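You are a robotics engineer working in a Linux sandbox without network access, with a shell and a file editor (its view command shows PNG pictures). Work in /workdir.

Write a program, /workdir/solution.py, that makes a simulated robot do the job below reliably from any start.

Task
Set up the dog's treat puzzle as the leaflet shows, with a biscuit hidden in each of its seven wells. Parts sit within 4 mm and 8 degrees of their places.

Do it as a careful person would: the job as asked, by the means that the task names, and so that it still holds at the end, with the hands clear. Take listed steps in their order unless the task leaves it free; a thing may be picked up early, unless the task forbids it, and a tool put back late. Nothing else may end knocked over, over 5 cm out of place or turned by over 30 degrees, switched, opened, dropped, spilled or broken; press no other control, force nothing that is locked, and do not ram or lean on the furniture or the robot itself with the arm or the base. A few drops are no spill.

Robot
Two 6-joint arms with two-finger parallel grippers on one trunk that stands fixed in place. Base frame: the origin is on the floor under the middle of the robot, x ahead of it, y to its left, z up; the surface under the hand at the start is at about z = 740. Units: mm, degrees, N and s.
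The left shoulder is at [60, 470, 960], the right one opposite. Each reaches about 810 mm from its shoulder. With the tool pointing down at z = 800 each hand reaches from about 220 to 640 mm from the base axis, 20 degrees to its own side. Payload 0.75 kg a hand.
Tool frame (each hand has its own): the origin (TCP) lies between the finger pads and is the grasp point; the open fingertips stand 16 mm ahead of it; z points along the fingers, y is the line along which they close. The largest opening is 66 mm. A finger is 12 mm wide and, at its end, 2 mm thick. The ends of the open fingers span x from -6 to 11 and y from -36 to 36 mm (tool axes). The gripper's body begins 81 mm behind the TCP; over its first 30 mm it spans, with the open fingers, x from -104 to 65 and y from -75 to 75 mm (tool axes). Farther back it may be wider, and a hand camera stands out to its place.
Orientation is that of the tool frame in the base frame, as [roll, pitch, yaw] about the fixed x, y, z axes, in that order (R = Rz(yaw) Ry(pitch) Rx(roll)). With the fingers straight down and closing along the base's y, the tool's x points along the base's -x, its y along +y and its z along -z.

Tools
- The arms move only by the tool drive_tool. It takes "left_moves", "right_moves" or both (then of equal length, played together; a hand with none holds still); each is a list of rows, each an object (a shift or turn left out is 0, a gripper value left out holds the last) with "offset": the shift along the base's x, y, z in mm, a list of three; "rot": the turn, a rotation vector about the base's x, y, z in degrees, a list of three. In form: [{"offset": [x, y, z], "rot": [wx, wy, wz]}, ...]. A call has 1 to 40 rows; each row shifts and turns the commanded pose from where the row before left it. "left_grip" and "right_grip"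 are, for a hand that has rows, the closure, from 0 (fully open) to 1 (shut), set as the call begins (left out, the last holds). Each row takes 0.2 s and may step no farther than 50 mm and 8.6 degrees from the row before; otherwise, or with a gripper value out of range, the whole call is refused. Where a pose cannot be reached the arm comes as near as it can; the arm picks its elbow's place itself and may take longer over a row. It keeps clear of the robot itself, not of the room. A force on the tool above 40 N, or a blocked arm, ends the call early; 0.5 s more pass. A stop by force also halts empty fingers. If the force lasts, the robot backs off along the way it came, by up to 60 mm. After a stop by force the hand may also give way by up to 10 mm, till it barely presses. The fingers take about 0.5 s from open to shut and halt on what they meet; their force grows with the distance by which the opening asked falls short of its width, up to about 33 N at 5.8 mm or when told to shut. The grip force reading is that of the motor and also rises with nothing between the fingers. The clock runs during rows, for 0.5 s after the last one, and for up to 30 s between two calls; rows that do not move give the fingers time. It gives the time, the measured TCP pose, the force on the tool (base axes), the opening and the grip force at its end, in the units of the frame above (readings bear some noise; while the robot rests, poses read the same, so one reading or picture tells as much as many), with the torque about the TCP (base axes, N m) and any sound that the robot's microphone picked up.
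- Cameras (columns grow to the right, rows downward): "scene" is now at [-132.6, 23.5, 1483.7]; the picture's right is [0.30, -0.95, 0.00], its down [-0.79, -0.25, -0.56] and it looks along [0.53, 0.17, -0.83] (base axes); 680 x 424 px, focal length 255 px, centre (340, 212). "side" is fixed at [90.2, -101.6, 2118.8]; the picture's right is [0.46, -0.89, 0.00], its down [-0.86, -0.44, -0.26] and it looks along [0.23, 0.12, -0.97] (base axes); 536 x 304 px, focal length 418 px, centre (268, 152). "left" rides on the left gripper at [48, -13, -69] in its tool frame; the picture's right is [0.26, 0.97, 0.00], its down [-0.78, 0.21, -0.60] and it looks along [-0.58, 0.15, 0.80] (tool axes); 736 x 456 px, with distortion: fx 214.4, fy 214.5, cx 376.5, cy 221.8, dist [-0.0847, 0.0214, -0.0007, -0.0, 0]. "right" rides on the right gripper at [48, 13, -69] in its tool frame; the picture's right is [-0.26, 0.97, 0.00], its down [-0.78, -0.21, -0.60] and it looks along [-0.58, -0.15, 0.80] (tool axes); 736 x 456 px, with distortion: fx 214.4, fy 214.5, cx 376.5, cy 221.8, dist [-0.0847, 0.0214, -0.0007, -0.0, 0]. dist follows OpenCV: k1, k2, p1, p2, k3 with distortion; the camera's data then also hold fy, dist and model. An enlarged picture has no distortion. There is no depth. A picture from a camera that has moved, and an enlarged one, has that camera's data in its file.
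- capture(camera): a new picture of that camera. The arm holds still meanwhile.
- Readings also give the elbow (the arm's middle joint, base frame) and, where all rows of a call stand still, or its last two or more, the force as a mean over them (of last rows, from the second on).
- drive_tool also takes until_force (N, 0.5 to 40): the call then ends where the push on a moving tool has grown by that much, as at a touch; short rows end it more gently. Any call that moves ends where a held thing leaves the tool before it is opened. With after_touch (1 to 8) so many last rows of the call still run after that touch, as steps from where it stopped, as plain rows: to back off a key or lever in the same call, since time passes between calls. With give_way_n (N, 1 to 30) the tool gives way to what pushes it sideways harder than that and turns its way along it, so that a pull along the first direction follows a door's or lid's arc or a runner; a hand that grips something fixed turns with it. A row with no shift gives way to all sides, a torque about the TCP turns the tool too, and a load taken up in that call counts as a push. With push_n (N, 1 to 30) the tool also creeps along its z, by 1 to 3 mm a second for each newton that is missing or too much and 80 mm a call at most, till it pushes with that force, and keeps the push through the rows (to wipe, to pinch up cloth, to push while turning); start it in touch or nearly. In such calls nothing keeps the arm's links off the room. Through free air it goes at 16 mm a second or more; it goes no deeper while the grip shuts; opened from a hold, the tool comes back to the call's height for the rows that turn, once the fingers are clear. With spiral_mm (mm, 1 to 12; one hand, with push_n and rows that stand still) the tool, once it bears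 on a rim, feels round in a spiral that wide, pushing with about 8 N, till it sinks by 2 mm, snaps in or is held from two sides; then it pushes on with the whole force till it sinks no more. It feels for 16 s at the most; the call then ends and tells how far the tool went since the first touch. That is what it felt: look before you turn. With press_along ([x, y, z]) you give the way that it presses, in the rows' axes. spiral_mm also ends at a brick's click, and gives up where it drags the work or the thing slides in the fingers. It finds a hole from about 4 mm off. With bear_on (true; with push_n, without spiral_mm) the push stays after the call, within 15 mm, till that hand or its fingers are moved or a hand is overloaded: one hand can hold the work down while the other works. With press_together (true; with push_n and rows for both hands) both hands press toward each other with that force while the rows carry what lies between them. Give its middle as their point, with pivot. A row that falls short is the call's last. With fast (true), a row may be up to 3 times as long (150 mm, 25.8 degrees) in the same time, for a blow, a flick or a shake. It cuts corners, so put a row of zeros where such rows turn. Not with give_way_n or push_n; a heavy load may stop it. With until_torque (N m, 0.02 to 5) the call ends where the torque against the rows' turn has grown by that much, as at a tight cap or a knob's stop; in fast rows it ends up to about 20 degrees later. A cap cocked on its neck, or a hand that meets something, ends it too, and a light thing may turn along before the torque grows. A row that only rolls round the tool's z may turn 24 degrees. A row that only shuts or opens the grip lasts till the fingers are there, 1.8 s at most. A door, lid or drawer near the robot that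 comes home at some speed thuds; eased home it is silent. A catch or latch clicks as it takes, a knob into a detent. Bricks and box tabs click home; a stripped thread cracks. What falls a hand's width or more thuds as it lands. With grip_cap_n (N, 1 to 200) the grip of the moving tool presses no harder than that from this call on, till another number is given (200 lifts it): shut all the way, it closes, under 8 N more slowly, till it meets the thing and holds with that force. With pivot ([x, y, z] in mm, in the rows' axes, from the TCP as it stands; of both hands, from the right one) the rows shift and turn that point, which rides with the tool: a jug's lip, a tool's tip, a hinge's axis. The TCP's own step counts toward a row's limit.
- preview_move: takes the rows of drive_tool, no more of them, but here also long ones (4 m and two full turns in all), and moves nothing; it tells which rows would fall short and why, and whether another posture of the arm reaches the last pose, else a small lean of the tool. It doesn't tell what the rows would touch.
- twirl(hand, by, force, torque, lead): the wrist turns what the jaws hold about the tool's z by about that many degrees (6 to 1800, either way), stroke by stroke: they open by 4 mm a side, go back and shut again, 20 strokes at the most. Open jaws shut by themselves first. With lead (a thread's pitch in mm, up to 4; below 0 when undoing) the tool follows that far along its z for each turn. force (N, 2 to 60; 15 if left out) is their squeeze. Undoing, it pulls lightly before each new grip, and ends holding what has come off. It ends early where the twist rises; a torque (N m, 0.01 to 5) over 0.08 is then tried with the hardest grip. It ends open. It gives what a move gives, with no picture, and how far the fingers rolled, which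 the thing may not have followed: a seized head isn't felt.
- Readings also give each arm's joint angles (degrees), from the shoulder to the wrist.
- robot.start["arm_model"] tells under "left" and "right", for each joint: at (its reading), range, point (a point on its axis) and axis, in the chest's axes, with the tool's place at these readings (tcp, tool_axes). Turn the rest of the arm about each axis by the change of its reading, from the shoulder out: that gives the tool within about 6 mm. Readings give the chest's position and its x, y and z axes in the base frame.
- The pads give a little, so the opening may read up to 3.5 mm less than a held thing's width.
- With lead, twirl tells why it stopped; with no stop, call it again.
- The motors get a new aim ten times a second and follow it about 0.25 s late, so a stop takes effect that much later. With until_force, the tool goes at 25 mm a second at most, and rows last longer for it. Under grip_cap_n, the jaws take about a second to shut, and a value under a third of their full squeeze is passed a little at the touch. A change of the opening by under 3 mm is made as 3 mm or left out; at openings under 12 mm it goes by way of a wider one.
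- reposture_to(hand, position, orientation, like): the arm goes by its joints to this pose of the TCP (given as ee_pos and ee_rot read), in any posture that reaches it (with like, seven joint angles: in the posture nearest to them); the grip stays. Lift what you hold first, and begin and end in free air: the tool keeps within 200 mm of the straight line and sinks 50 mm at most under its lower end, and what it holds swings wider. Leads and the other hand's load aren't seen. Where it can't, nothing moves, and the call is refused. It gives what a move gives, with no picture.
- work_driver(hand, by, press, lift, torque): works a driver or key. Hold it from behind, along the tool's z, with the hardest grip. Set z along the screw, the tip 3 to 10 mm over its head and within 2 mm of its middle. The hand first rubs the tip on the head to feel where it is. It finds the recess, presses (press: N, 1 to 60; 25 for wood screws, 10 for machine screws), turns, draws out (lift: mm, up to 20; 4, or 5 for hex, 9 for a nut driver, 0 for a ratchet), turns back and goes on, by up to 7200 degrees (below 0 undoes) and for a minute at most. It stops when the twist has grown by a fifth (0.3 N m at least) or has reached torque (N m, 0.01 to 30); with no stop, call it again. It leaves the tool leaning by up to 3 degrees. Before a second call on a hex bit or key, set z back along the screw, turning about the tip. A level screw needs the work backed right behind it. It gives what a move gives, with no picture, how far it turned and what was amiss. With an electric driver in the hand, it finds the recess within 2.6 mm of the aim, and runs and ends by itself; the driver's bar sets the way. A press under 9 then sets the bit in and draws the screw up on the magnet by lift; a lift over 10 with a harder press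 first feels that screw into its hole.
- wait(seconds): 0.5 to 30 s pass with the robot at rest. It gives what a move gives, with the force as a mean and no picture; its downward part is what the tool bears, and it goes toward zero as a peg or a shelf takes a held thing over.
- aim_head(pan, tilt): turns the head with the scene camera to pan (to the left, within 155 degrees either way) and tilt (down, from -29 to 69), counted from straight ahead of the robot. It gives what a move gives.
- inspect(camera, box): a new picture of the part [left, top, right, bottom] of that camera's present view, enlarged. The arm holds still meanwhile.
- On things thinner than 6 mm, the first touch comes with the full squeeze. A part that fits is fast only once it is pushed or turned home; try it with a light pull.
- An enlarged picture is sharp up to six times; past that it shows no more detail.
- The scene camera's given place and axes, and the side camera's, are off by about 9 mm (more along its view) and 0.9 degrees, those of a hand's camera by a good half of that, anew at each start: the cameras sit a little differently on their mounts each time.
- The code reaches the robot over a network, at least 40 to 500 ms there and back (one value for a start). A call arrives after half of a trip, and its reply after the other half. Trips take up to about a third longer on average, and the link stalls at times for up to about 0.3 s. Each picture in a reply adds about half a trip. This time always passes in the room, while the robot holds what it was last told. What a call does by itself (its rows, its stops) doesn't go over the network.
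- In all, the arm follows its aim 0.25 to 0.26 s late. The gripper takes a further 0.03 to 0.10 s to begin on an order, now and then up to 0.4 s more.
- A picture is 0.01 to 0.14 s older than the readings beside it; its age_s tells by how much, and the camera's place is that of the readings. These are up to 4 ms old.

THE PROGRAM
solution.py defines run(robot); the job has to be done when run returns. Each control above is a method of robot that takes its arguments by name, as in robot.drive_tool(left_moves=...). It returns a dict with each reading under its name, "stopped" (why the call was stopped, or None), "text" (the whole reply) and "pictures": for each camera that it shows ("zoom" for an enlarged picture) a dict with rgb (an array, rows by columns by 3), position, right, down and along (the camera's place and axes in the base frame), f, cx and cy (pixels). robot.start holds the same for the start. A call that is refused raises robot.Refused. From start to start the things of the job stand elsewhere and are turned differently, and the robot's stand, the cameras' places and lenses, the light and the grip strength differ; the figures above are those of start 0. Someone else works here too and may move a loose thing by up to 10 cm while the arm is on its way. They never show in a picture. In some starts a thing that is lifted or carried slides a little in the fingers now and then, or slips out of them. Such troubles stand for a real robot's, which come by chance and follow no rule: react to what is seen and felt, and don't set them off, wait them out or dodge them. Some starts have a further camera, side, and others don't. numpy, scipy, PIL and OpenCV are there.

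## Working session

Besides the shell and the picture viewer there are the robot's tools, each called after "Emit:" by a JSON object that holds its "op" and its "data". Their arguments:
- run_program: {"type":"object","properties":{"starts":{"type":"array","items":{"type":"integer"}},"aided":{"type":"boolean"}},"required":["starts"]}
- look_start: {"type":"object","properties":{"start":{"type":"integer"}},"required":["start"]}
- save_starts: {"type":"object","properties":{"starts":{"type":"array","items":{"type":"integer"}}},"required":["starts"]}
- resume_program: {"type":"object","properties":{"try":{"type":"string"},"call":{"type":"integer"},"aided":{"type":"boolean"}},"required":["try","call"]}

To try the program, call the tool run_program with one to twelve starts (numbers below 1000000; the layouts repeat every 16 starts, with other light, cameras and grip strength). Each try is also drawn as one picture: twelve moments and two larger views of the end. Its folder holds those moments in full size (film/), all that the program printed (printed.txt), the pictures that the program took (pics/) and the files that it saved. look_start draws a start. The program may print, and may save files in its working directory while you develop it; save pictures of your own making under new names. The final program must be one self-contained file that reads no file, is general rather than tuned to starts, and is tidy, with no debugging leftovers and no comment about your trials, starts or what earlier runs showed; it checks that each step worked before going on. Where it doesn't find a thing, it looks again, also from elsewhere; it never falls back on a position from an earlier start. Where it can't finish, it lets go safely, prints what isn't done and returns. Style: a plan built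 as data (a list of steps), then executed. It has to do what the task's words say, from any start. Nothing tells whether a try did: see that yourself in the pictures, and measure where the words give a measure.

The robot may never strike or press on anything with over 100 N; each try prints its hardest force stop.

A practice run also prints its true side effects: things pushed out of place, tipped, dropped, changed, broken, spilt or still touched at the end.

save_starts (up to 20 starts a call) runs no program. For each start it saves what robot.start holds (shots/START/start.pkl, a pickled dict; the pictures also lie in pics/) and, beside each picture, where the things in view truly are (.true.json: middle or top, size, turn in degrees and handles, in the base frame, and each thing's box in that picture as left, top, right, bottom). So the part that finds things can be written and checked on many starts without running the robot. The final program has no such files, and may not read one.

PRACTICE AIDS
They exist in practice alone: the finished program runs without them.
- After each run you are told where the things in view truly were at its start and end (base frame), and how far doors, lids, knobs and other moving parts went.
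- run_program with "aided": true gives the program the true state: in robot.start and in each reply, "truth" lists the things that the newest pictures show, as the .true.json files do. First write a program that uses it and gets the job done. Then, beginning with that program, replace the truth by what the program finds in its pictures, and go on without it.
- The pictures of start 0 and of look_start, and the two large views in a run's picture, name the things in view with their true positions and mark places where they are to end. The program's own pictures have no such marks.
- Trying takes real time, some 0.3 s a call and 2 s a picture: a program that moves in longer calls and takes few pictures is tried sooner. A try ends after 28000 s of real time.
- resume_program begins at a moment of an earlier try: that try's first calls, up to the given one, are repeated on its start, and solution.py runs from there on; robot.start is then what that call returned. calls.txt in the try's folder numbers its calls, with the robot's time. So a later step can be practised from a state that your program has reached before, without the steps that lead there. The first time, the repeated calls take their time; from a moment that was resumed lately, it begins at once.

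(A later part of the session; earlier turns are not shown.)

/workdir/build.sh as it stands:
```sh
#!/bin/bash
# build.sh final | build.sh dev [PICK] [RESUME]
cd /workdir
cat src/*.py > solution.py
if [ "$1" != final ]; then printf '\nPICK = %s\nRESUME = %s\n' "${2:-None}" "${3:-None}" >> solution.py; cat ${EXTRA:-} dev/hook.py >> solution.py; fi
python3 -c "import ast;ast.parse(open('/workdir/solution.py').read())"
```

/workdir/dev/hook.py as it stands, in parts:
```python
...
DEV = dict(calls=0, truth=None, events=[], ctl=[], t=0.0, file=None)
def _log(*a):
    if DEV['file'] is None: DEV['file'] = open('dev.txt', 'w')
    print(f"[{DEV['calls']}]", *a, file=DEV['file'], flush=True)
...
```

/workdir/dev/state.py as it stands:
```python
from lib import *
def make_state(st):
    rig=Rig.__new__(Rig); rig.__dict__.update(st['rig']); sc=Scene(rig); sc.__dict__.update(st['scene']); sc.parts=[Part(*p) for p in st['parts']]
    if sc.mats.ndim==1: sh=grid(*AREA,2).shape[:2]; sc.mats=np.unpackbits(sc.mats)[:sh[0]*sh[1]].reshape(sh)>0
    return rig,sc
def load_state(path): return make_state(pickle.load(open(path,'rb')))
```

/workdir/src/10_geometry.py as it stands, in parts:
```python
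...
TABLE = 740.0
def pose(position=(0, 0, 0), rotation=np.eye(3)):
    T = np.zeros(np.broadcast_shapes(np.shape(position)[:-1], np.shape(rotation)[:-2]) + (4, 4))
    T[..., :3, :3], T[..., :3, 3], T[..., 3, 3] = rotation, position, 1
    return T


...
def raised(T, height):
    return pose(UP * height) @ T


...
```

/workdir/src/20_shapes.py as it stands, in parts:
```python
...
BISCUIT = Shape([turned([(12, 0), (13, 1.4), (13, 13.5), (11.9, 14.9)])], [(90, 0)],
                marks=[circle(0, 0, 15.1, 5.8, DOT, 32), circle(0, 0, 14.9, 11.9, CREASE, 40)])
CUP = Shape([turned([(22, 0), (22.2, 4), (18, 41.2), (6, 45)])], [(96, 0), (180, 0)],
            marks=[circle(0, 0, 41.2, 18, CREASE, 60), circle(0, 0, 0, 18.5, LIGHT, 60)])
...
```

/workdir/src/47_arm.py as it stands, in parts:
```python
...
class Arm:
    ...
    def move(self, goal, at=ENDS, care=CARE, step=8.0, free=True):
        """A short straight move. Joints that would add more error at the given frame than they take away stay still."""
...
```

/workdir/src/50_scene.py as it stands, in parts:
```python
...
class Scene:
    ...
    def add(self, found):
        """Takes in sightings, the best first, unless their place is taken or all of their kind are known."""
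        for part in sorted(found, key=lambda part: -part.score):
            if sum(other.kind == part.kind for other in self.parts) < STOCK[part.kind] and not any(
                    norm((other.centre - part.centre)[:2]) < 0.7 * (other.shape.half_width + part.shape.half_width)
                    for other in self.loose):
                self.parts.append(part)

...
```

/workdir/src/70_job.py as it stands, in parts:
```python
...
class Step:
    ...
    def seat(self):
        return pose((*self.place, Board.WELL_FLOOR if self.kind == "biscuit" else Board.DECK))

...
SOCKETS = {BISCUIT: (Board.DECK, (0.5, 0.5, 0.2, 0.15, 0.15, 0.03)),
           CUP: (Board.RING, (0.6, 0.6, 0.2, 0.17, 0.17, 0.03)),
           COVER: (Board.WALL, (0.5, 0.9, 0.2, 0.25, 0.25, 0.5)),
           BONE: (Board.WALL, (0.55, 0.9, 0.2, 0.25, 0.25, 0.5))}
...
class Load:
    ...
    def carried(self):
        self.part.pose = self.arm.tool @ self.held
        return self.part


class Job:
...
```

Emit:
{"op": "run_program", "data": {"starts": [9], "aided": true}}

```text
start 9: the program ran to its end; ended at 855 s after 298 calls; force stops 0; side effects: none; picture: runs/019_start9/film.png
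truly, at the start (base frame, mm): dog puzzle board middle [450.0, -10.0, 759.0], turned -90.0 degrees; round dog biscuit middle [311.0, -122.0, 747.0], turned 156.0 degrees; round dog biscuit middle [491.0, -265.0, 754.0], turned 147.0 degrees; round dog biscuit middle [612.0, -189.0, 747.0], turned -6.0 degrees; round dog biscuit middle [284.0, -252.0, 747.0], turned -63.0 degrees; round dog biscuit middle [404.0, -291.0, 754.0], turned 90.0 degrees; round dog biscuit middle [431.0, -342.0, 754.0], turned 72.0 degrees; round dog biscuit middle [576.0, -71.0, 747.0], turned -153.0 degrees; blue sliding cover middle [421.0, 189.0, 760.0], turned -88.0 degrees; red sliding cover middle [457.0, 390.0, 753.0], turned 14.0 degrees; yellow sliding cover middle [315.0, -56.0, 753.0], turned -6.0 degrees; bone stop block middle [337.0, 425.0, 754.0], turned 86.0 degrees; green hiding cup middle [528.0, 320.0, 769.0], turned 102.0 degrees; orange hiding cup middle [276.0, 252.0, 768.0], turned 169.0 degrees; orange hiding cup middle [572.0, -460.0, 762.0], turned 26.0 degrees; green hiding cup middle [707.0, -286.0, 762.0], turned -21.0 degrees
truly, at the end (base frame, mm): dog puzzle board middle [450.0, -10.0, 759.0], turned -90.0 degrees; round dog biscuit middle [497.0, 87.0, 757.0], turned -173.0 degrees; round dog biscuit middle [495.0, 21.0, 757.0], turned 128.0 degrees; round dog biscuit middle [406.0, 16.0, 757.0], turned -101.0 degrees; round dog biscuit middle [495.0, -42.0, 757.0], turned -3.0 degrees; round dog biscuit middle [406.0, -38.0, 757.0], turned 69.0 degrees; round dog biscuit middle [406.0, 71.0, 757.0], turned 163.0 degrees; round dog biscuit middle [496.0, -107.0, 757.0], turned -122.0 degrees; blue sliding cover middle [421.0, 189.0, 760.0], turned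 -88.0 degrees; red sliding cover middle [457.0, 390.0, 753.0], turned 14.0 degrees; yellow sliding cover middle [315.0, -56.0, 753.0], turned -6.0 degrees; bone stop block middle [337.0, 425.0, 754.0], turned 86.0 degrees; green hiding cup middle [496.0, 86.0, 790.0], turned 82.0 degrees; orange hiding cup middle [276.0, 252.0, 768.0], turned 169.0 degrees; orange hiding cup middle [572.0, -460.0, 762.0], turned 26.0 degrees; green hiding cup middle [495.0, -107.0, 790.0], turned 31.0 degrees
```

```bash
cd /workdir && dev/sq 019_start9 27 400 "track\| move\|follow\|gap\|reposture\|board \|REPLY drive_tool None\|found.*tilt 0$\|STEP\|FIT\|SEAT" | sed -E "s/SURVEY ([0-9]+) .*/SURVEY \1/" | cut -c1-130; grep -n "tilt 1[0-9][0-9]" runs/019_start9/dev.txt | grep biscuit | head -12 | cut -c1-130
```

```text
[27] TOPPLE biscuit 90 5.87316198015913 right 45 749.0
[27] TAKE biscuit 0.79 at [192.6 166.8 -0. ] lean 0.0 yaw 89.5 right tilt 45 cost 5.9 final False
[36] TOOK ('right', 45, 80, 5.9, False)
[43] TOPPLE green 100 8.107949969845128 right 45 772.0
[43] TAKE green 0.78 at [292.7 265.3 -1. ] lean 7.7 yaw 89.5 right tilt 45 cost 8.1 final False
[50] TOOK ('right', 45, 60, 8.1, False)
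[70] SURVEY 15
[70] TUMBLED biscuit 0.92 at [278.9 -0.2 20. ] lean 91.1 yaw 18.3 true [286. 2. 12.6] tilt 90
[70] TUMBLED green 0.79 at [350.6 55. 29.1] lean 95.2 yaw 1.5 true [329. 56. 4.5] tilt 96
[70] TOPPLE green 178 2.159494935984874 right 135 749.0
[70] TAKE green 0.79 at [350.6 55. 29.1] lean 95.2 yaw 1.5 right tilt 135 cost 2.2 final False
[72] found green 0.78 at [352.2 58.5 27.7] lean 95.2 yaw 3.6 true [329. 56. 4.5] tilt 96
[77] TOOK ('right', 135, 0, 2.2, False)
[83] TOPPLE biscuit 178 5.917387210699418 right 145 749.0
[83] TAKE biscuit 0.92 at [278.9 -0.2 20. ] lean 91.1 yaw 18.3 right tilt 145 cost 5.9 final False
[86] found biscuit 0.87 at [277.4 0.7 19.9] lean 92.5 yaw 19.6 true [286. 2. 12.6] tilt 90
[86] found green 0.76 at [330.3 44.9 50.4] lean 177.9 yaw -77.9 true [329. 42. 6.5] tilt 180
[91] TOOK ('right', 145, 350, 5.9, False)
[110] SURVEY 15
[110] TUMBLED biscuit 0.95 at [59.3 108.4 16.8] lean 86.8 yaw 84.4 true [61. 126. -0.5] tilt 0
[110] TUMBLED green 0.77 at [340.9 64.8 26.1] lean 93.2 yaw 60.4 true [329. 43. 6.5] tilt 180
[110] TAKE biscuit 0.77 at [111.8 -139.3 -0. ] lean 0.0 yaw 89.5 left tilt 20 cost 2.4 final True
[112] found yellow 0.55 at [45.7 -133.5 -0.4] lean 1.1 yaw 83.3 true [46. -135. -0.5] tilt 0 yaw 84
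[116] TOOK ('left', 20, 290, 2.4, True)
[126] TAKE biscuit 0.80 at [331.8 -19.6 7. ] lean 0.0 yaw 89.4 right tilt 0 cost 2.9 final False
[129] found green 0.81 at [329.7 48.1 49.2] lean 177.4 yaw -85.1 true [329. 43. 6.5] tilt 180
[134] TOOK ('right', 0, 20, 2.9, False)
[140] TAKE biscuit 0.77 at [-21.7 -144.5 0. ] lean 0.2 yaw -50.7 left tilt 0 cost 0.9 final True
[143] found yellow 0.87 at [47.9 -134.7 -1.6] lean 2.5 yaw -6.7 true [46. -135. -0.5] tilt 0 yaw 84
[148] TOOK ('left', 0, 300, 0.9, True)
[158] TAKE biscuit 0.81 at [254.4 40.9 7. ] lean 0.0 yaw 89.4 right tilt 25 cost 3.9 final True
[161] found biscuit 0.91 at [238.1 -5.1 6.5] lean 0.1 yaw 89.4 true [238. -6. 6.5] tilt 180
[165] TOOK ('right', 25, 70, 3.9, True)
[173] TAKE biscuit 0.91 at [237.7 -4.6 6.5] lean 0.1 yaw 89.4 right tilt 15 cost 1.8 final True
[175] found biscuit 0.82 at [237.8 -4.7 8. ] lean 0.0 yaw 89.4 true [238. -6. 6.5] tilt 180
[180] TOOK ('right', 15, 10, 1.8, True)
[188] TAKE biscuit 0.78 at [279.8 -44.5 9.2] lean 0.0 yaw 89.5 right tilt 0 cost 0.9 final True
[195] TOOK ('right', 0, 30, 0.9, True)
[203] TAKE biscuit 0.78 at [240.9 -166.6 0.1] lean 6.5 yaw 89.5 right tilt 15 cost 2.9 final True
[210] TOOK ('right', 15, 340, 3.4, True)
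[218] TAKE biscuit 0.95 at [58.9 108.7 16.8] lean 86.8 yaw 84.4 right tilt 105 cost 22.7 final False
[224] TOOK ('right', 25, 20, 3.6, True)
[234] TAKE green 0.83 at [-331.8 81.6 5.5] lean 5.1 yaw 89.5 left tilt 5 cost 0.1 final True
[242] TOOK ('left', 5, 340, 0.1, True)
[251] TAKE green 0.81 at [329.1 48.6 49.2] lean 177.4 yaw -85.0 right tilt -135 cost 23.1 final False
[254] found green 0.76 at [329.7 43.6 50.4] lean 177.6 yaw -82.6 true [329. 43. 6.5] tilt 180
[259] TOOK ('right', 135, 290, 22.8, False)
[266] TAKE green 0.76 at [318. -15.1 29. ] lean 95.3 yaw -51.1 right tilt 65 cost 5.0 final False
[268] found green 0.69 at [320.1 -14.3 25.9] lean 89.7 yaw 57.6 true [329. 2. 4.5] tilt 96
[273] TOOK ('right', 65, 0, 3.0, False)
[280] TAKE green 0.69 at [297.4 190. 5.6] lean 11.3 yaw -11.5 right tilt 20 cost 0.7 final True
[286] TOOK ('right', 15, 20, 0.4, True)
[298] REVIEW []
[298] END t 854 cpu 147 real 855

349:[83] TAKE biscuit 0.92 at [278.9  -0.2  20. ] lean 91.1 yaw 18.3 right tilt 145 cost 5.9 final False
424:[93]   track biscuit 0.89 at [239.8  -2.8  43.8] lean 177.3 yaw -83.6 true [239.   -4.   29.6] tilt 174
767:[161]   found biscuit 0.91 at [238.1  -5.1   6.5] lean 0.1 yaw 89.4 true [238.   -6.    6.5] tilt 180
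792:[175]   found biscuit 0.82 at [237.8  -4.7   8. ] lean 0.0 yaw 89.4 true [238.   -6.    6.5] tilt 180
795:[177]   track biscuit 0.86 at [238.  -5.   8.] lean 0.2 yaw 89.4 true [238.   -6.    6.5] tilt 180
802:[182]   track biscuit 0.81 at [-32.9 -38.7  48.8] lean 2.3 yaw -89.6 true [-32.  -40.   49.5] tilt 177
806:[185]   track biscuit 0.76 at [-26.2 -43.6  20.3] lean 0.5 yaw -89.4 true [-26.  -44.   21.6] tilt 180
807:[185]   track biscuit 0.77 at [-26.2 -42.9  20.4] lean 2.0 yaw -89.4 true [-26.  -44.   21.6] tilt 180
808:[185]   track biscuit 0.78 at [-26.2 -42.8  20.4] lean 2.1 yaw -89.4 true [-26.  -44.   21.6] tilt 180
813:[188]   track biscuit 0.70 at [-26.3 -44.2  10.8] lean 0.1 yaw 90.0 true [-26.  -44.    9.6] tilt 180
814:[188]   track biscuit 0.75 at [-26.1 -42.7   9.7] lean 3.8 yaw 90.0 true [-26.  -44.    9.6] tilt 180
888:[218] TAKE biscuit 0.95 at [ 58.9 108.7  16.8] lean 86.8 yaw 84.4 right tilt 105 cost 22.7 final False
```

```bash
cd /workdir && python3 dev/show.py 019_start9:177 019_start9:182 019_start9:188 019_start9:254; cat > dev/offc.py <<'EOF'

# ================================================================ DEV: let parts go off-centre once
_fit = Job.fit
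_spoilt = set()
_rng = np.random.default_rng(3)
def _bad_fit(self, seat):
    ok = _fit(self, seat); key = (self.load.part.kind, tuple(seat[:2, 3].round()))
    if ok and key not in _spoilt:
        _spoilt.add(key); arm, shape = self.load.arm, self.load.part.shape
        d = {BISCUIT: (3.5, 5, 6.5, 8, 4.5, 5.5, 11)[len(_spoilt) % 7], CUP: _rng.uniform(5, 12)}.get(shape, _rng.uniform(4, 8))
        a = _rng.uniform(0, 2 * np.pi); rim = SOCKETS[shape][0]
        up = TABLE + rim + (2 if shape in (BISCUIT, CUP) else 6) - self.load.carried.bottom
        arm.move(raised(arm.tool, up)); arm.move(pose((d * np.cos(a), d * np.sin(a), 0)) @ arm.tool)
        _log('SPOILT', key, round(d, 1))
    return ok
Job.fit = _bad_fit
EOF
EXTRA=dev/offc.py ./build.sh dev
```

```text
(no output)
```

View /workdir/pics/m1.png

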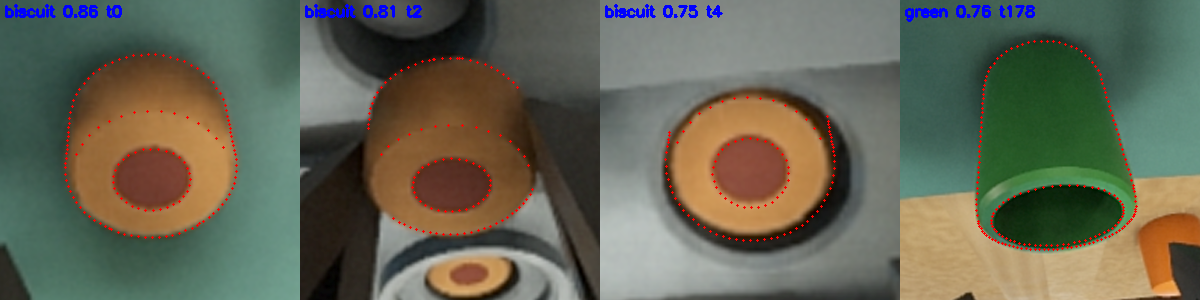

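Emit:
{"op": "run_program", "data": {"starts": [8,11], "aided": true}}

```text
start 8: the program ran to its end; ended at 519 s after 206 calls; force stops 0; side effects: none; picture: runs/020_start8/film.png
truly, at the start (base frame, mm): dog puzzle board middle [450.0, -10.0, 759.0], turned -90.0 degrees; round dog biscuit middle [393.0, -462.0, 747.0], turned -167.0 degrees; round dog biscuit middle [306.0, -39.0, 747.0], turned -2.0 degrees; round dog biscuit middle [285.0, -249.0, 747.0], turned -138.0 degrees; round dog biscuit middle [597.0, -501.0, 747.0], turned 177.0 degrees; round dog biscuit middle [402.0, -280.0, 754.0], turned 90.0 degrees; round dog biscuit middle [669.0, -330.0, 747.0], turned -38.0 degrees; round dog biscuit middle [314.0, -89.0, 747.0], turned -179.0 degrees; blue sliding cover middle [485.0, 234.0, 760.0], turned 74.0 degrees; red sliding cover middle [338.0, 206.0, 760.0], turned 76.0 degrees; yellow sliding cover middle [304.0, 89.0, 753.0], turned -19.0 degrees; bone stop block middle [455.0, 504.0, 754.0], turned -96.0 degrees; green hiding cup middle [589.0, 57.0, 762.0], turned -119.0 degrees; orange hiding cup middle [593.0, -70.0, 762.0], turned -101.0 degrees; orange hiding cup middle [477.0, -322.0, 769.0], turned 3.0 degrees; green hiding cup middle [523.0, -216.0, 769.0], turned 155.0 degrees
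truly, at the end (base frame, mm): dog puzzle board middle [467.0, 16.0, 759.0], turned -90.0 degrees; round dog biscuit middle [393.0, -462.0, 747.0], turned -167.0 degrees; round dog biscuit middle [512.0, 112.0, 763.0], turned 17.0 degrees; round dog biscuit middle [285.0, -249.0, 747.0], turned -138.0 degrees; round dog biscuit middle [597.0, -501.0, 747.0], turned 177.0 degrees; round dog biscuit middle [402.0, -280.0, 754.0], turned 90.0 degrees; round dog biscuit middle [669.0, -330.0, 747.0], turned -38.0 degrees; round dog biscuit middle [523.0, 119.0, 780.0], turned -176.0 degrees; blue sliding cover middle [485.0, 234.0, 760.0], turned 74.0 degrees; red sliding cover middle [338.0, 206.0, 760.0], turned 76.0 degrees; yellow sliding cover middle [304.0, 89.0, 753.0], turned -19.0 degrees; bone stop block middle [455.0, 504.0, 754.0], turned -96.0 degrees; green hiding cup middle [589.0, 57.0, 762.0], turned -119.0 degrees; orange hiding cup middle [593.0, -70.0, 762.0], turned -101.0 degrees; orange hiding cup middle [477.0, -322.0, 769.0], turned 3.0 degrees; green hiding cup middle [523.0, -216.0, 769.0], turned 155.0 degrees
Setback: a biscuit part is not where it was
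Setback: a biscuit part is out of reach
Setback: a biscuit part is not where it was
Setback: a biscuit part is not where it was
Setback: a biscuit part is not where it was
Setback: a biscuit part is not where it was
Stopped: no way was found to put biscuit to (-96.0, 46.0). Not done: put biscuit to (-96.0, 46.0); put biscuit to (-81.0, -43.0); put biscuit to (-32.0, 46.0); put biscuit to (-27.0, -43.0); put biscuit to (27.0, -43.0); put biscuit to (32.0, 46.0); put biscuit to (96.0, 46.0); put blue to (80.3, -43.0); slide blue to (-81.0, -43.0); put red to (80.3, -43.0); slide red to (-27.8, -43.0); put yellow to (80.3, -43.0); slide yellow to (25.2, -43.0); put bone to (80.3, -43.0); put green to (-96.0, 46.0); put orange to (-32.0, 46.0); put orange to (32.0, 46.0); put green to (96.0, 46.0)

start 11: the program ran to its end; ended at 482 s after 183 calls; force stops 0; side effects: none; picture: runs/020_start11/film.png
truly, at the start (base frame, mm): dog puzzle board middle [439.0, 31.0, 759.0], turned -86.0 degrees; round dog biscuit middle [504.0, -295.0, 754.0], turned 162.0 degrees; round dog biscuit middle [270.0, -184.0, 747.0], turned 65.0 degrees; round dog biscuit middle [595.0, -92.0, 747.0], turned -16.0 degrees; round dog biscuit middle [289.0, -285.0, 747.0], turned 63.0 degrees; round dog biscuit middle [402.0, -230.0, 754.0], turned 90.0 degrees; round dog biscuit middle [293.0, -74.0, 747.0], turned 64.0 degrees; round dog biscuit middle [475.0, -220.0, 754.0], turned -87.0 degrees; blue sliding cover middle [400.0, 276.0, 760.0], turned 115.0 degrees; red sliding cover middle [454.0, 491.0, 753.0], turned 104.0 degrees; yellow sliding cover middle [315.0, 214.0, 760.0], turned 82.0 degrees; bone stop block middle [297.0, 356.0, 760.0],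 turned 149.0 degrees; green hiding cup middle [628.0, 491.0, 762.0], turned -28.0 degrees; orange hiding cup middle [707.0, 385.0, 762.0], turned -108.0 degrees; orange hiding cup middle [443.0, -159.0, 769.0], turned -148.0 degrees; green hiding cup middle [630.0, -509.0, 762.0], turned 153.0 degrees
truly, at the end (base frame, mm): dog puzzle board middle [439.0, 31.0, 759.0], turned -86.0 degrees; round dog biscuit middle [392.0, 108.0, 764.0], turned -111.0 degrees; round dog biscuit middle [270.0, -184.0, 747.0], turned 65.0 degrees; round dog biscuit middle [595.0, -92.0, 747.0], turned -16.0 degrees; round dog biscuit middle [289.0, -285.0, 747.0], turned 63.0 degrees; round dog biscuit middle [402.0, -230.0, 754.0], turned 90.0 degrees; round dog biscuit middle [479.0, 129.0, 757.0], turned 104.0 degrees; round dog biscuit middle [475.0, -220.0, 754.0], turned -87.0 degrees; blue sliding cover middle [400.0, 276.0, 760.0], turned 115.0 degrees; red sliding cover middle [454.0, 491.0, 753.0], turned 104.0 degrees; yellow sliding cover middle [315.0, 214.0, 760.0], turned 82.0 degrees; bone stop block middle [297.0, 356.0, 760.0], turned 149.0 degrees; green hiding cup middle [628.0, 491.0, 762.0], turned -28.0 degrees; orange hiding cup middle [707.0, 385.0, 762.0], turned -108.0 degrees; orange hiding cup middle [443.0, -159.0, 769.0], turned -148.0 degrees; green hiding cup middle [630.0, -509.0, 762.0], turned 153.0 degrees
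Setback: a biscuit part is not where it was
Setback: a biscuit part is out of reach
Setback: a biscuit part is out of reach
Setback: a biscuit part is out of reach
Setback: a biscuit part is not where it was
Setback: a biscuit part is not where it was
Setback: a biscuit part is not where it was
Setback: a biscuit part is not where it was
Stopped: no way was found to put biscuit to (-81.0, -43.0). Not done: put biscuit to (-81.0, -43.0); put biscuit to (-32.0, 46.0); put biscuit to (-27.0, -43.0); put biscuit to (27.0, -43.0); put biscuit to (32.0, 46.0); put biscuit to (96.0, 46.0); put blue to (80.3, -43.0); slide blue to (-81.0, -43.0); put red to (80.3, -43.0); slide red to (-27.8, -43.0); put yellow to (80.3, -43.0); slide yellow to (25.2, -43.0); put bone to (80.3, -43.0); put green to (-96.0, 46.0); put orange to (-32.0, 46.0); put orange to (32.0, 46.0); put green to (96.0, 46.0)
```

```bash
cd /workdir && wc -l src/* && ls runs | tail -30
```

```text
   99 src/10_geometry.py
  210 src/20_shapes.py
  205 src/30_vision.py
   55 src/40_kinematics.py
   63 src/45_rig.py
  124 src/47_arm.py
  331 src/50_scene.py
  215 src/60_planner.py
  472 src/70_job.py
 1774 total
009_start4
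009_start9
010_start14
011_start14
012_start4
013_start0
013_start1
013_start2
013_start3
013_start4
013_start5
013_start6
013_start7
014_start10
014_start11
014_start12
014_start13
014_start14
014_start15
014_start8
014_start9
015_start14
015_start9
016_start14
016_start9
017_start9
018_start14
019_start9
020_start11
020_start8
```

```bash
cd /workdir && cat src/70_job*
```

```text
# ---------------------------------------------------------------- the job


@dataclass
class Step:
    action: str     # the name of the Job's method that does it
    kind: str
    place: tuple    # on the board

    def __str__(self):
        return f"{self.action} {self.kind} to {self.place}"

    @property
    def seat(self):
        return pose((*self.place, Board.WELL_FLOOR if self.kind == "biscuit" else Board.DECK))

    def met_by(self, part):
        if part.kind != self.kind or part.seat is None:
            return False
        if part.shape is COVER:
            return self.action == "put" or part.seat[0, 3] < self.place[0] + 1.2
        return norm(part.seat[:2, 3] - self.place) < 10


def leaflet_plan():
    """Biscuits into all wells, the covers along the track, the bone behind them, the cups over the far wells."""
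    steps = [Step("put", "biscuit", well) for well in sorted(Board.TRACK_WELLS + Board.RING_WELLS)]
    for colour, x in (("blue", -81.0), ("red", -27.8), ("yellow", 25.2)):
        steps += [Step("put", colour, Board.ENTRY), Step("slide", colour, (x, Board.TRACK_Y))]
    steps.append(Step("put", "bone", Board.ENTRY))
    return steps + [Step("put", colour, well) for colour, well in zip(("green", "orange", "orange", "green"), Board.RING_WELLS)]


# For each shape: the height of its seat's rim, and what share of its play a mm or a degree takes in the board's axes.
SOCKETS = {BISCUIT: (Board.DECK, (0.5, 0.5, 0.2, 0.15, 0.15, 0.03)),
           CUP: (Board.RING, (0.6, 0.6, 0.2, 0.17, 0.17, 0.03)),
           COVER: (Board.WALL, (0.5, 0.9, 0.2, 0.25, 0.25, 0.5)),
           BONE: (Board.WALL, (0.55, 0.9, 0.2, 0.25, 0.25, 0.5))}


def in_track(x):
    return pose(np.stack(np.broadcast_arrays(x, Board.TRACK_Y, Board.DECK), -1))


@dataclass
class Load:
    """A part in a hand."""

    arm: Arm
    part: Part
    grip: Grip
    held: np.ndarray    # the part's pose in the tool's axes
    origin: tuple       # the tool's pose when it took the part, and how high the part's bottom was

    @property
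    def gripped(self):
        return -5.5 < self.arm.gap - self.grip.width < 6

    @property
    def carried(self):
        self.part.pose = self.arm.tool @ self.held
        return self.part


class Job:
    PARKS = {side: pose((260, 520 * sign, 1020), tool_axes(0, 0)) for side, sign in (("left", 1), ("right", -1))}

    def __init__(self, robot, plan):
        self.robot, self.plan, self.rig = robot, plan, Rig(robot.start)
        self.scene = Scene(self.rig)
        self.arms = {side: Arm(robot, self.rig, side) for side in SHOULDERS}
        self.out = None     # the arm that is not parked
        self.uncalibrated = list(self.arms.values())
        self.load = None

    @property
    def undone(self):
        return [step for step in self.plan if not any(step.met_by(part) for part in self.scene.parts)]

    # -- looking from the head

    def wide_view(self, pan=0, tilt=50):
        self.park()
        self.robot.aim_head(pan=pan, tilt=tilt)
        return self.scene.view("scene", self.robot.capture(camera="scene")["pictures"]["scene"])

    def zoom(self, wide, low, high):
        """An enlarged view of that part of the table, within the head's wide view."""
        corners = wide.pixels(inv(self.rig.camera(wide)), slab(low[0], high[0], low[1], high[1], TABLE + 20))
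        half = np.minimum((np.ptp(corners, axis=0) / wide.size).max(), 1) * wide.size / 2
        middle = np.clip((corners.min(0) + corners.max(0)) / 2, half, wide.size - half)
        reply = self.robot.inspect(camera="scene", box=np.r_[middle - half, middle + half].astype(int).tolist())
        return self.scene.view("scene", reply["pictures"]["zoom"])

    def find_board(self):
        """Gives an enlarged view of it."""
        known = [self.rig.x[Rig.BOARD].copy()] if "scene" in self.scene.casts else []
        for direction in ((0, 50), (25, 55), (-25, 55), (0, 38)):
            wide = self.wide_view(*direction)
            for place in known + list(self.scene.spot_board(wide)):
                view = self.zoom(wide, place[:2] - 190, place[:2] + 190)
                self.rig.suppose_board(*place)
                if self.scene.sight_board(view) is not None:
                    return view
        raise GivingUp("the board was not found")

    def survey(self, columns=3, rows=1, pan=0):
        """Finds the loose parts anew, tile by tile."""
        wide = self.wide_view(pan)
        self.scene.sight_table(wide)
        xs, ys = np.linspace(self.scene.front, self.scene.front + 520, rows + 1), np.linspace(-690, 690, columns + 1)
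        found = []
        for low, high in zip(itertools.product(xs[:-1], ys[:-1]), itertools.product(xs[1:], ys[1:])):
            found += self.scene.find(self.zoom(wide, low, high), np.subtract(low, 30), np.add(high, 30))
        self.scene.parts = self.scene.placed
        self.scene.add(found)

    def review(self):
        """Looks whether what shows of the puzzle still sits in its place; what does not is loose again."""
        view = self.find_board()
        for part in [part for part in self.scene.placed if part.shape is not BISCUIT]:
            seen = self.scene.track(view, part.kind, part.pose, spread((0.5, 0.5, 2), (2, 2, 0.5)), self.scene.without(part))
            if seen.score < 0.25 or norm(seen.centre - part.centre) > 4:
                part.seat = None

    # -- looking from a hand

    def look(self, arm):
        if self.load is not None:
            self.load.part.pose = arm.tool @ self.load.held
        view = self.scene.view(arm.side, self.robot.capture(camera=arm.side)["pictures"][arm.side], arm.gap)
        view.given = arm.read @ self.rig.mounts[arm.side]
        return view

    def board_in(self, view):
        board = self.scene.sight_board(view)
        if board is None:
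            raise Setback("the board is not where it was")
        return board

    def calibrate(self, arm):
        """Learns the errors of an arm's readings from views of the board."""
        to_board = self.rig.board[:2, 3] - SHOULDERS[arm.side][:2]
        radial, sightings = np.arctan2(to_board[1], to_board[0]) / DEG, 0
        for turn, tilt, reach in ((0, 0, 550), (50, 0, 565), (-50, 0, 565), (0, 28, 640)):
            place = SHOULDERS[arm.side][:2] + unit(to_board) * min(reach, norm(to_board) - 30)
            self.travel(arm, pose((*place, TABLE + 125), tool_axes(radial + turn, tilt)), FULL_GAP)
            view = self.look(arm)
            self.scene.sight_fingers(view, arm.gap)
            sightings += self.scene.sight_board(view) is not None
        if sightings < 2:
            raise Setback("the board is not where it was")

    def refind(self, view, part):
        """Looks for the part where it was and then farther round; its neighbours are noted anew too."""
        centre = part.centre[:2]
        for reach in (60, 150):
            if self.scene.update(self.scene.find(view, centre - reach, centre + reach), part):
                return
        self.scene.parts.remove(part)
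        raise Setback(f"a {part.kind} part is not where it was")

    def confirm(self, view, part):
        """Takes a last look at a part between the open fingers. Tells whether it lies as it was thought to."""
        cov = spread((1, 1, 3 if part.shape.period else 0.01), (4, 4, 1.5))
        seen, *crosswise = (self.scene.track(view, part.kind, spun(part.pose, turn), cov, self.scene.without(part))
                            for turn in ((0, 90) if part.shape is COVER else (0,)))
        if seen.score < 0.38 or any(other.score > seen.score for other in crosswise):
            return False
        part.pose = self.scene.grounded(view, seen)
        return True

    def sight_load(self, view, doubt):
        """Notes how the part sits in the hand; it may have slid there."""
        load, seen = self.load, None
        if not load.gripped:
            raise Setback("the part has left the hand")
        for lean, shift in ((1.5, doubt), (7, 3), (14, 7)):
            if seen is None or seen.score < 0.76:
                cov = spread((lean, lean, lean + doubt if load.part.shape.period else 0.01), shift, pose(inv(load.held)[:3, 3]))
                other = self.scene.track(view, load.part.kind, load.part.pose, cov)
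                seen = other if seen is None or other.score > seen.score + 0.12 else seen
        if seen.score > 0.35:
            load.held, load.part.pose = inv(load.arm.tool) @ seen.pose, seen.pose
        return seen.score > 0.35

    def sight_seat(self, view, board, part, seat):
        """Notes whether the part lies flat in this seat, and where it is seen if it does not."""
        others, turn, along = self.scene.without(part), 2 if part.shape.period else 0.01, 3 if part.shape is COVER else 1.5
        flat = self.scene.track(view, part.kind, board @ seat, spread((0.3, 0.3, turn), (along, 1, 2.5)), others)
        free = self.scene.track(view, part.kind, board @ seat, spread((6, 6, turn), (along + 2, 3, 3)), others)
        best = flat if flat.score > free.score - 0.12 else free
        lying, found = inv(board) @ flat.pose, inv(board) @ best.pose
        under_lips = part.shape is COVER and found[0, 3] < Board.LIP_END + 24
        seated = (best.score > (0.55 if part.shape is BISCUIT else 0.4)
                  and (np.abs(found - seat)[:3, 3] < (2.5 * along, 4, 4.8)).all()
                  and part.shape.half_width * np.sin(lean_of(found) * DEG) < (4.5 if under_lips else 2.3))
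        part.seat = pose((*lying[:2, 3], seat[2, 3]), rot_z(yaw_of(lying))) if seated else None
        if seated or best.score > 0.4:
            part.pose = board @ part.seat if seated else best.pose

    def sight_if_seated(self, view, part):
        """A part that was taken for loose may sit in a seat of its kind already."""
        x, y = apply(inv(self.rig.board), part.centre)[:2]
        seats = [step.seat for step in self.undone if step.kind == part.kind]
        for seat in [in_track(np.clip(x, -82, 82))] if part.shape is COVER else seats:
            if norm(seat[:2, 3] - (x, y)) < 9:
                self.sight_seat(view, self.board_in(view), part, seat)
        return part.seat is not None

    # -- moving

    def note_failure(self):
        """The next attempt will shun the hand's present pose."""
        if self.out is not None:
            self.scene.failures.append(self.out.tool)

    def park(self):
        if self.out is not None:
            self.travel(self.out, self.PARKS[self.out.side])
        self.out = None

    def travel(self, arm, goal, gap=None):
        if self.out is not arm:
            self.park()
        self.out, points = arm, hand_points(round(max(arm.gap, gap or 0)))
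        if self.load is None:
            arm.follow(*Planner(self.scene).way(arm.side, arm.tool, goal, points, 70), step=40, gap=gap)
        else:
            part = self.load.carried
            points = np.vstack([points, apply(self.load.held, distinct(part.shape.points, 6, 99))])
            arm.follow(*Planner(self.scene, part).way(arm.side, arm.tool, goal, points, 0), step=28)

    # -- taking a part and leaving it

    @staticmethod
    def above(part, tool, height):
        """The tool's pose raised till the fingers' ends are so high over the part."""
        return raised(tool, part.peak[2] + height - apply(tool, Fingers.END)[2])

    def tap(self, arm, part):
        """Tips a biscuit that is cocked in its well flat, with a touch on its highest edge."""
        place = part.centre + 0.8 * (part.peak - part.centre)
        tool = pose((*place[:2], TABLE + Board.DECK + 1), arm.tool[:3, :3]) @ pose(-Fingers.END)
        self.travel(arm, raised(tool, 22), 4)
        arm.settle(raised(tool, 15), 1.5)
        arm.move(tool, step=3, free=False)
        arm.lift(35)
        self.note_failure()

    def take(self, part, leg, target):
        """Grips the part. Gives the leg that it is held for, or None if that has to be planned anew."""
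        arm = self.arms[leg.side]
        self.travel(arm, self.above(part, part.pose @ leg.grip.tool(leg.azimuth), max(55 - part.shape.height, 21)), leg.grip.wide)
        view = self.look(arm)
        if self.sight_if_seated(view, part):
            return None
        self.refind(view, part)
        if self.sight_if_seated(view, part):
            return None
        if self.scene.in_well(part):
            return self.tap(arm, part)
        leg = Planner(self.scene, part).route(part, target)
        if leg.side != arm.side or not leg.safe:
            return None
        grip, hold = leg.grip, leg.grip.tool(leg.azimuth)
        self.travel(arm, self.above(part, part.pose @ hold, 9), grip.wide)
        if not self.confirm(self.look(arm), part):
            return self.note_failure()
        arm.settle(self.above(part, part.pose @ hold, 6), 3)
        arm.move(part.pose @ hold)
        arm.settle(part.pose @ hold, 1.8, tries=3)
        arm.set_gap(0, grip_cap_n=grip.force)
        self.load = Load(arm, part, grip, inv(hold), (arm.tool, part.bottom))
        if not self.load.gripped:
            self.load = None
            arm.set_gap(grip.wide)
            return self.note_failure()
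        return leg

    def let_go(self):
        load, part = self.load, self.load.carried
        self.load = None
        load.arm.set_gap(load.grip.loose)
        load.arm.follow(line(load.arm.tool, self.above(part, load.arm.tool, 25)), step=12)

    def set_down(self, tool, floor):
        """Leaves the load with the tool about at this pose, as low as the part's bottom asks."""
        load, arm = self.load, self.load.arm

        def over(height):
            return raised(tool, floor + height - Part(load.part.kind, tool @ load.held).bottom)

        self.travel(arm, over(18))
        self.sight_load(self.look(arm), 2.0)
        arm.move(over(5))
        arm.move(over(-0.5), free=False)
        self.let_go()

    def fit(self, seat):
        """Lowers the load into its seat, again if it lands on the rim. Tells whether it went in."""
        load, arm, shape, board = self.load, self.load.arm, self.load.part.shape, self.rig.board
        (rim, shares), dipped = SOCKETS[shape], False

        def at(height):
            return raised(board @ seat, height - seat[2, 3]) @ inv(load.held)

        self.travel(arm, arm.swung(at(rim), Board.LIP + 12 - rim))
        for attempt in range(10):
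            view = self.look(arm)
            board = self.board_in(view)
            if not self.sight_load(view, 1.0 if attempt else 2.5):
                return False
            now = inv(board) @ load.part.pose
            depth = max(seat[2, 3], TABLE + Board.DECK - apply(at(0), hand_points(round(arm.gap)))[:, 2].min())
            highest_edge = now[2, 3] + shape.half_width * np.sin(lean_of(now) * DEG)
            if highest_edge < max(rim - 2, depth + 2.5) and norm((now - seat)[:2, 3] * shares[:2]) < 2.2:
                return True
            if depth > rim + 1 or not np.isfinite(strain(arm.side, at(rim))):
                return False
            # The last stretch is made by the shoulder alone, which is the surest joint; a miss along its swing counts little.
            entering = at(rim - 1.5)
            along_swing = np.eye(6)
            along_swing[:, 2] += np.eye(6)[2] - difference(arm.swung(entering, 1) @ load.held, entering @ load.held)
            care = np.diag(shares) @ np.kron(np.eye(2), board[:3, :3].T) @ along_swing
            hover = arm.swung(entering, 9.5 if shape.period else 7)
            if dipped and (now[2, 3] > rim - 1.5 or lean_of(now) > 4):
                arm.move(arm.swung(arm.tool, rim + 5 - now[2, 3]), load.held, care)
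                dipped = False
            if not dipped:
                far = arm.miss(hover, load.held, care) > 3.5
                arm.settle(hover, 1.0, load.held, care)
                if far:
                    continue
            arm.move(arm.swung(entering, depth - 0.5 - (rim - 1.5)), load.held, care, step=4, free=False)
            dipped = True
        return False

    # -- the steps

    def put(self, step):
        """Brings a part of the step's kind one leg nearer to its seat."""
        for search in ((3, 1, 0), (5, 2, 0), (4, 2, 15), (4, 2, -15), None):
            parts = [part for part in self.scene.loose if part.kind == step.kind]
            if parts:
                break
            if search is None:
                raise GivingUp(f"a {step.kind} part was not found")
            self.survey(*search)
            self.scene.fallen.add(step.kind)
        target = self.rig.board @ raised(step.seat, 11 if step.kind == "biscuit" else 0)
        leg, part = min(((Planner(self.scene, part).route(part, target), part) for part in parts),
                        key=lambda pair: pair[0].cost - 1000 * self.scene.on_board(pair[1].centre))
        if not leg.safe:
            raise Setback(f"a {step.kind} part is out of reach")
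        leg = self.take(part, leg, target)
        if leg is None:
            return
        arm, seat = self.load.arm, spun(step.seat, yaw_of(inv(target) @ leg.target))
        if not leg.final:
            self.set_down(leg.target @ inv(self.load.held), Part(part.kind, leg.target).bottom)
        elif self.fit(seat):
            self.let_go()
            view = self.look(arm)
            self.sight_seat(view, self.board_in(view), part, seat)
        else:
            self.note_failure()
            self.set_down(*self.load.origin)

    def slide(self, step):
        """Pushes the cover's knob along the track with the inside of one finger, looking between the strokes."""
        part = next(part for part in self.scene.placed if part.kind == step.kind)
        gap, planner, choices = 30, Planner(self.scene, part), []
        stops = np.linspace(part.seat[0, 3], step.place[0], 9)
        for side, tilt, azimuth in itertools.product(SHOULDERS, TILTS, range(50, 131, 10)):
            hold = Grip(tilt, 15 + 0.06 * abs(tilt), 20, 0).tool(azimuth)
            costs = np.maximum.accumulate(planner.costs(side, self.rig.board @ in_track(stops) @ hold, gap))
            costs += (tilt / 25) ** 2 + ((azimuth - 90) / 35) ** 2 + np.r_[np.inf, np.linspace(9, 3, 7), 0]
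            choices.append((costs.min() + 0.3 * (self.arms[side] is not self.out), side, hold, azimuth, stops[costs.argmin()]))
        cost, side, hold, azimuth, stop = min(choices, key=lambda choice: choice[0])
        if not np.isfinite(cost):
            raise GivingUp("the track is out of reach")
        arm, touching = self.arms[side], pose((10 - gap / 2) * rot_z(azimuth - 90)[:, 0]) @ hold
        self.travel(arm, self.rig.board @ raised(in_track(stops[0]), 24) @ hold, gap)
        board = self.board_in(self.look(arm))
        arm.settle(board @ raised(in_track(stops[0]), 17) @ hold, 2.2)
        arm.move(board @ in_track(stops[0]) @ hold)
        x, extra = stops[0], 0.0
        while x > stop + 1 and extra < 6:
            goal = max(x - (20 if x > Board.LIP_END + 12 else 60), stop + 3 * (x > stop + 15))
            arm.move(board @ in_track(goal - extra) @ touching, free=False)
            view = self.look(arm)
            board = self.board_in(view)
            pushed = (inv(board) @ arm.tool @ inv(touching))[0, 3]
            self.sight_seat(view, board, part, spun(in_track(min(pushed, x)), yaw_of(part.seat)))
            if part.seat is None:
                break
            x, extra = part.seat[0, 3], extra + 1.5 * (part.seat[0, 3] > x - 1)
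        arm.move(board @ in_track(x) @ hold)
        arm.lift(35)

    # -- the whole

    def prepare(self):
        for side, arm in self.arms.items():
            self.scene.sight_fingers(self.scene.view(side, self.robot.start["pictures"][side]), arm.gap)
            arm.reposture(self.PARKS[side])

    def clear_hands(self):
        """Puts back what is held and takes the hand away."""
        arm, load = self.out, self.load
        if load is not None:
            self.scene.fallen.add(load.part.kind)
            with suppress(Setback):
                if load.gripped:
                    self.set_down(*load.origin)
            self.load = None
        if arm is not None:
            with suppress(Setback):
                arm.set_gap(min(arm.gap + 7, FULL_GAP))
            with suppress(Setback):
                arm.lift(max(TABLE + 110 - arm.tool[2, 3], 5))
                arm.set_gap(FULL_GAP)
                self.park()
            arm.reposture(self.PARKS[arm.side])
            self.out = None

    def take_stock(self):
        self.clear_hands()
        self.find_board()
        self.survey()
        while self.uncalibrated:
            self.calibrate(self.uncalibrated[0])
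            self.uncalibrated.pop(0)

    def work(self, attempts_per_step=10):
        """Does the first step that is not done, again and again. After a setback everything is looked at anew."""
        attempts, in_doubt, reviewed = Counter(), True, False
        while self.undone or not reviewed or self.out is not None:
            task = str(self.undone[0]) if self.undone else "finish"
            attempts[task] += 1
            if attempts[task] == 1:
                self.scene.failures.clear()
            if attempts[task] > attempts_per_step:
                raise GivingUp(f"no way was found to {task}")
            try:
                if in_doubt:
                    self.take_stock()
                    in_doubt = False
                if self.undone:
                    getattr(self, self.undone[0].action)(self.undone[0])
                elif not reviewed:
                    self.review()
                    reviewed = True
                else:
                    self.park()
            except (Setback, self.robot.Refused) as setback:
                print(f"Setback: {setback}")
                self.note_failure()
                in_doubt = True


def run(robot):
    job = Job(robot, leaflet_plan())
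    try:
        job.prepare()
        job.work()
    except (GivingUp, Setback, robot.Refused) as trouble:
        print(f"Stopped: {trouble}. Not done:", "; ".join(map(str, job.undone)))
        with suppress(Setback, robot.Refused):
            job.clear_hands()
```

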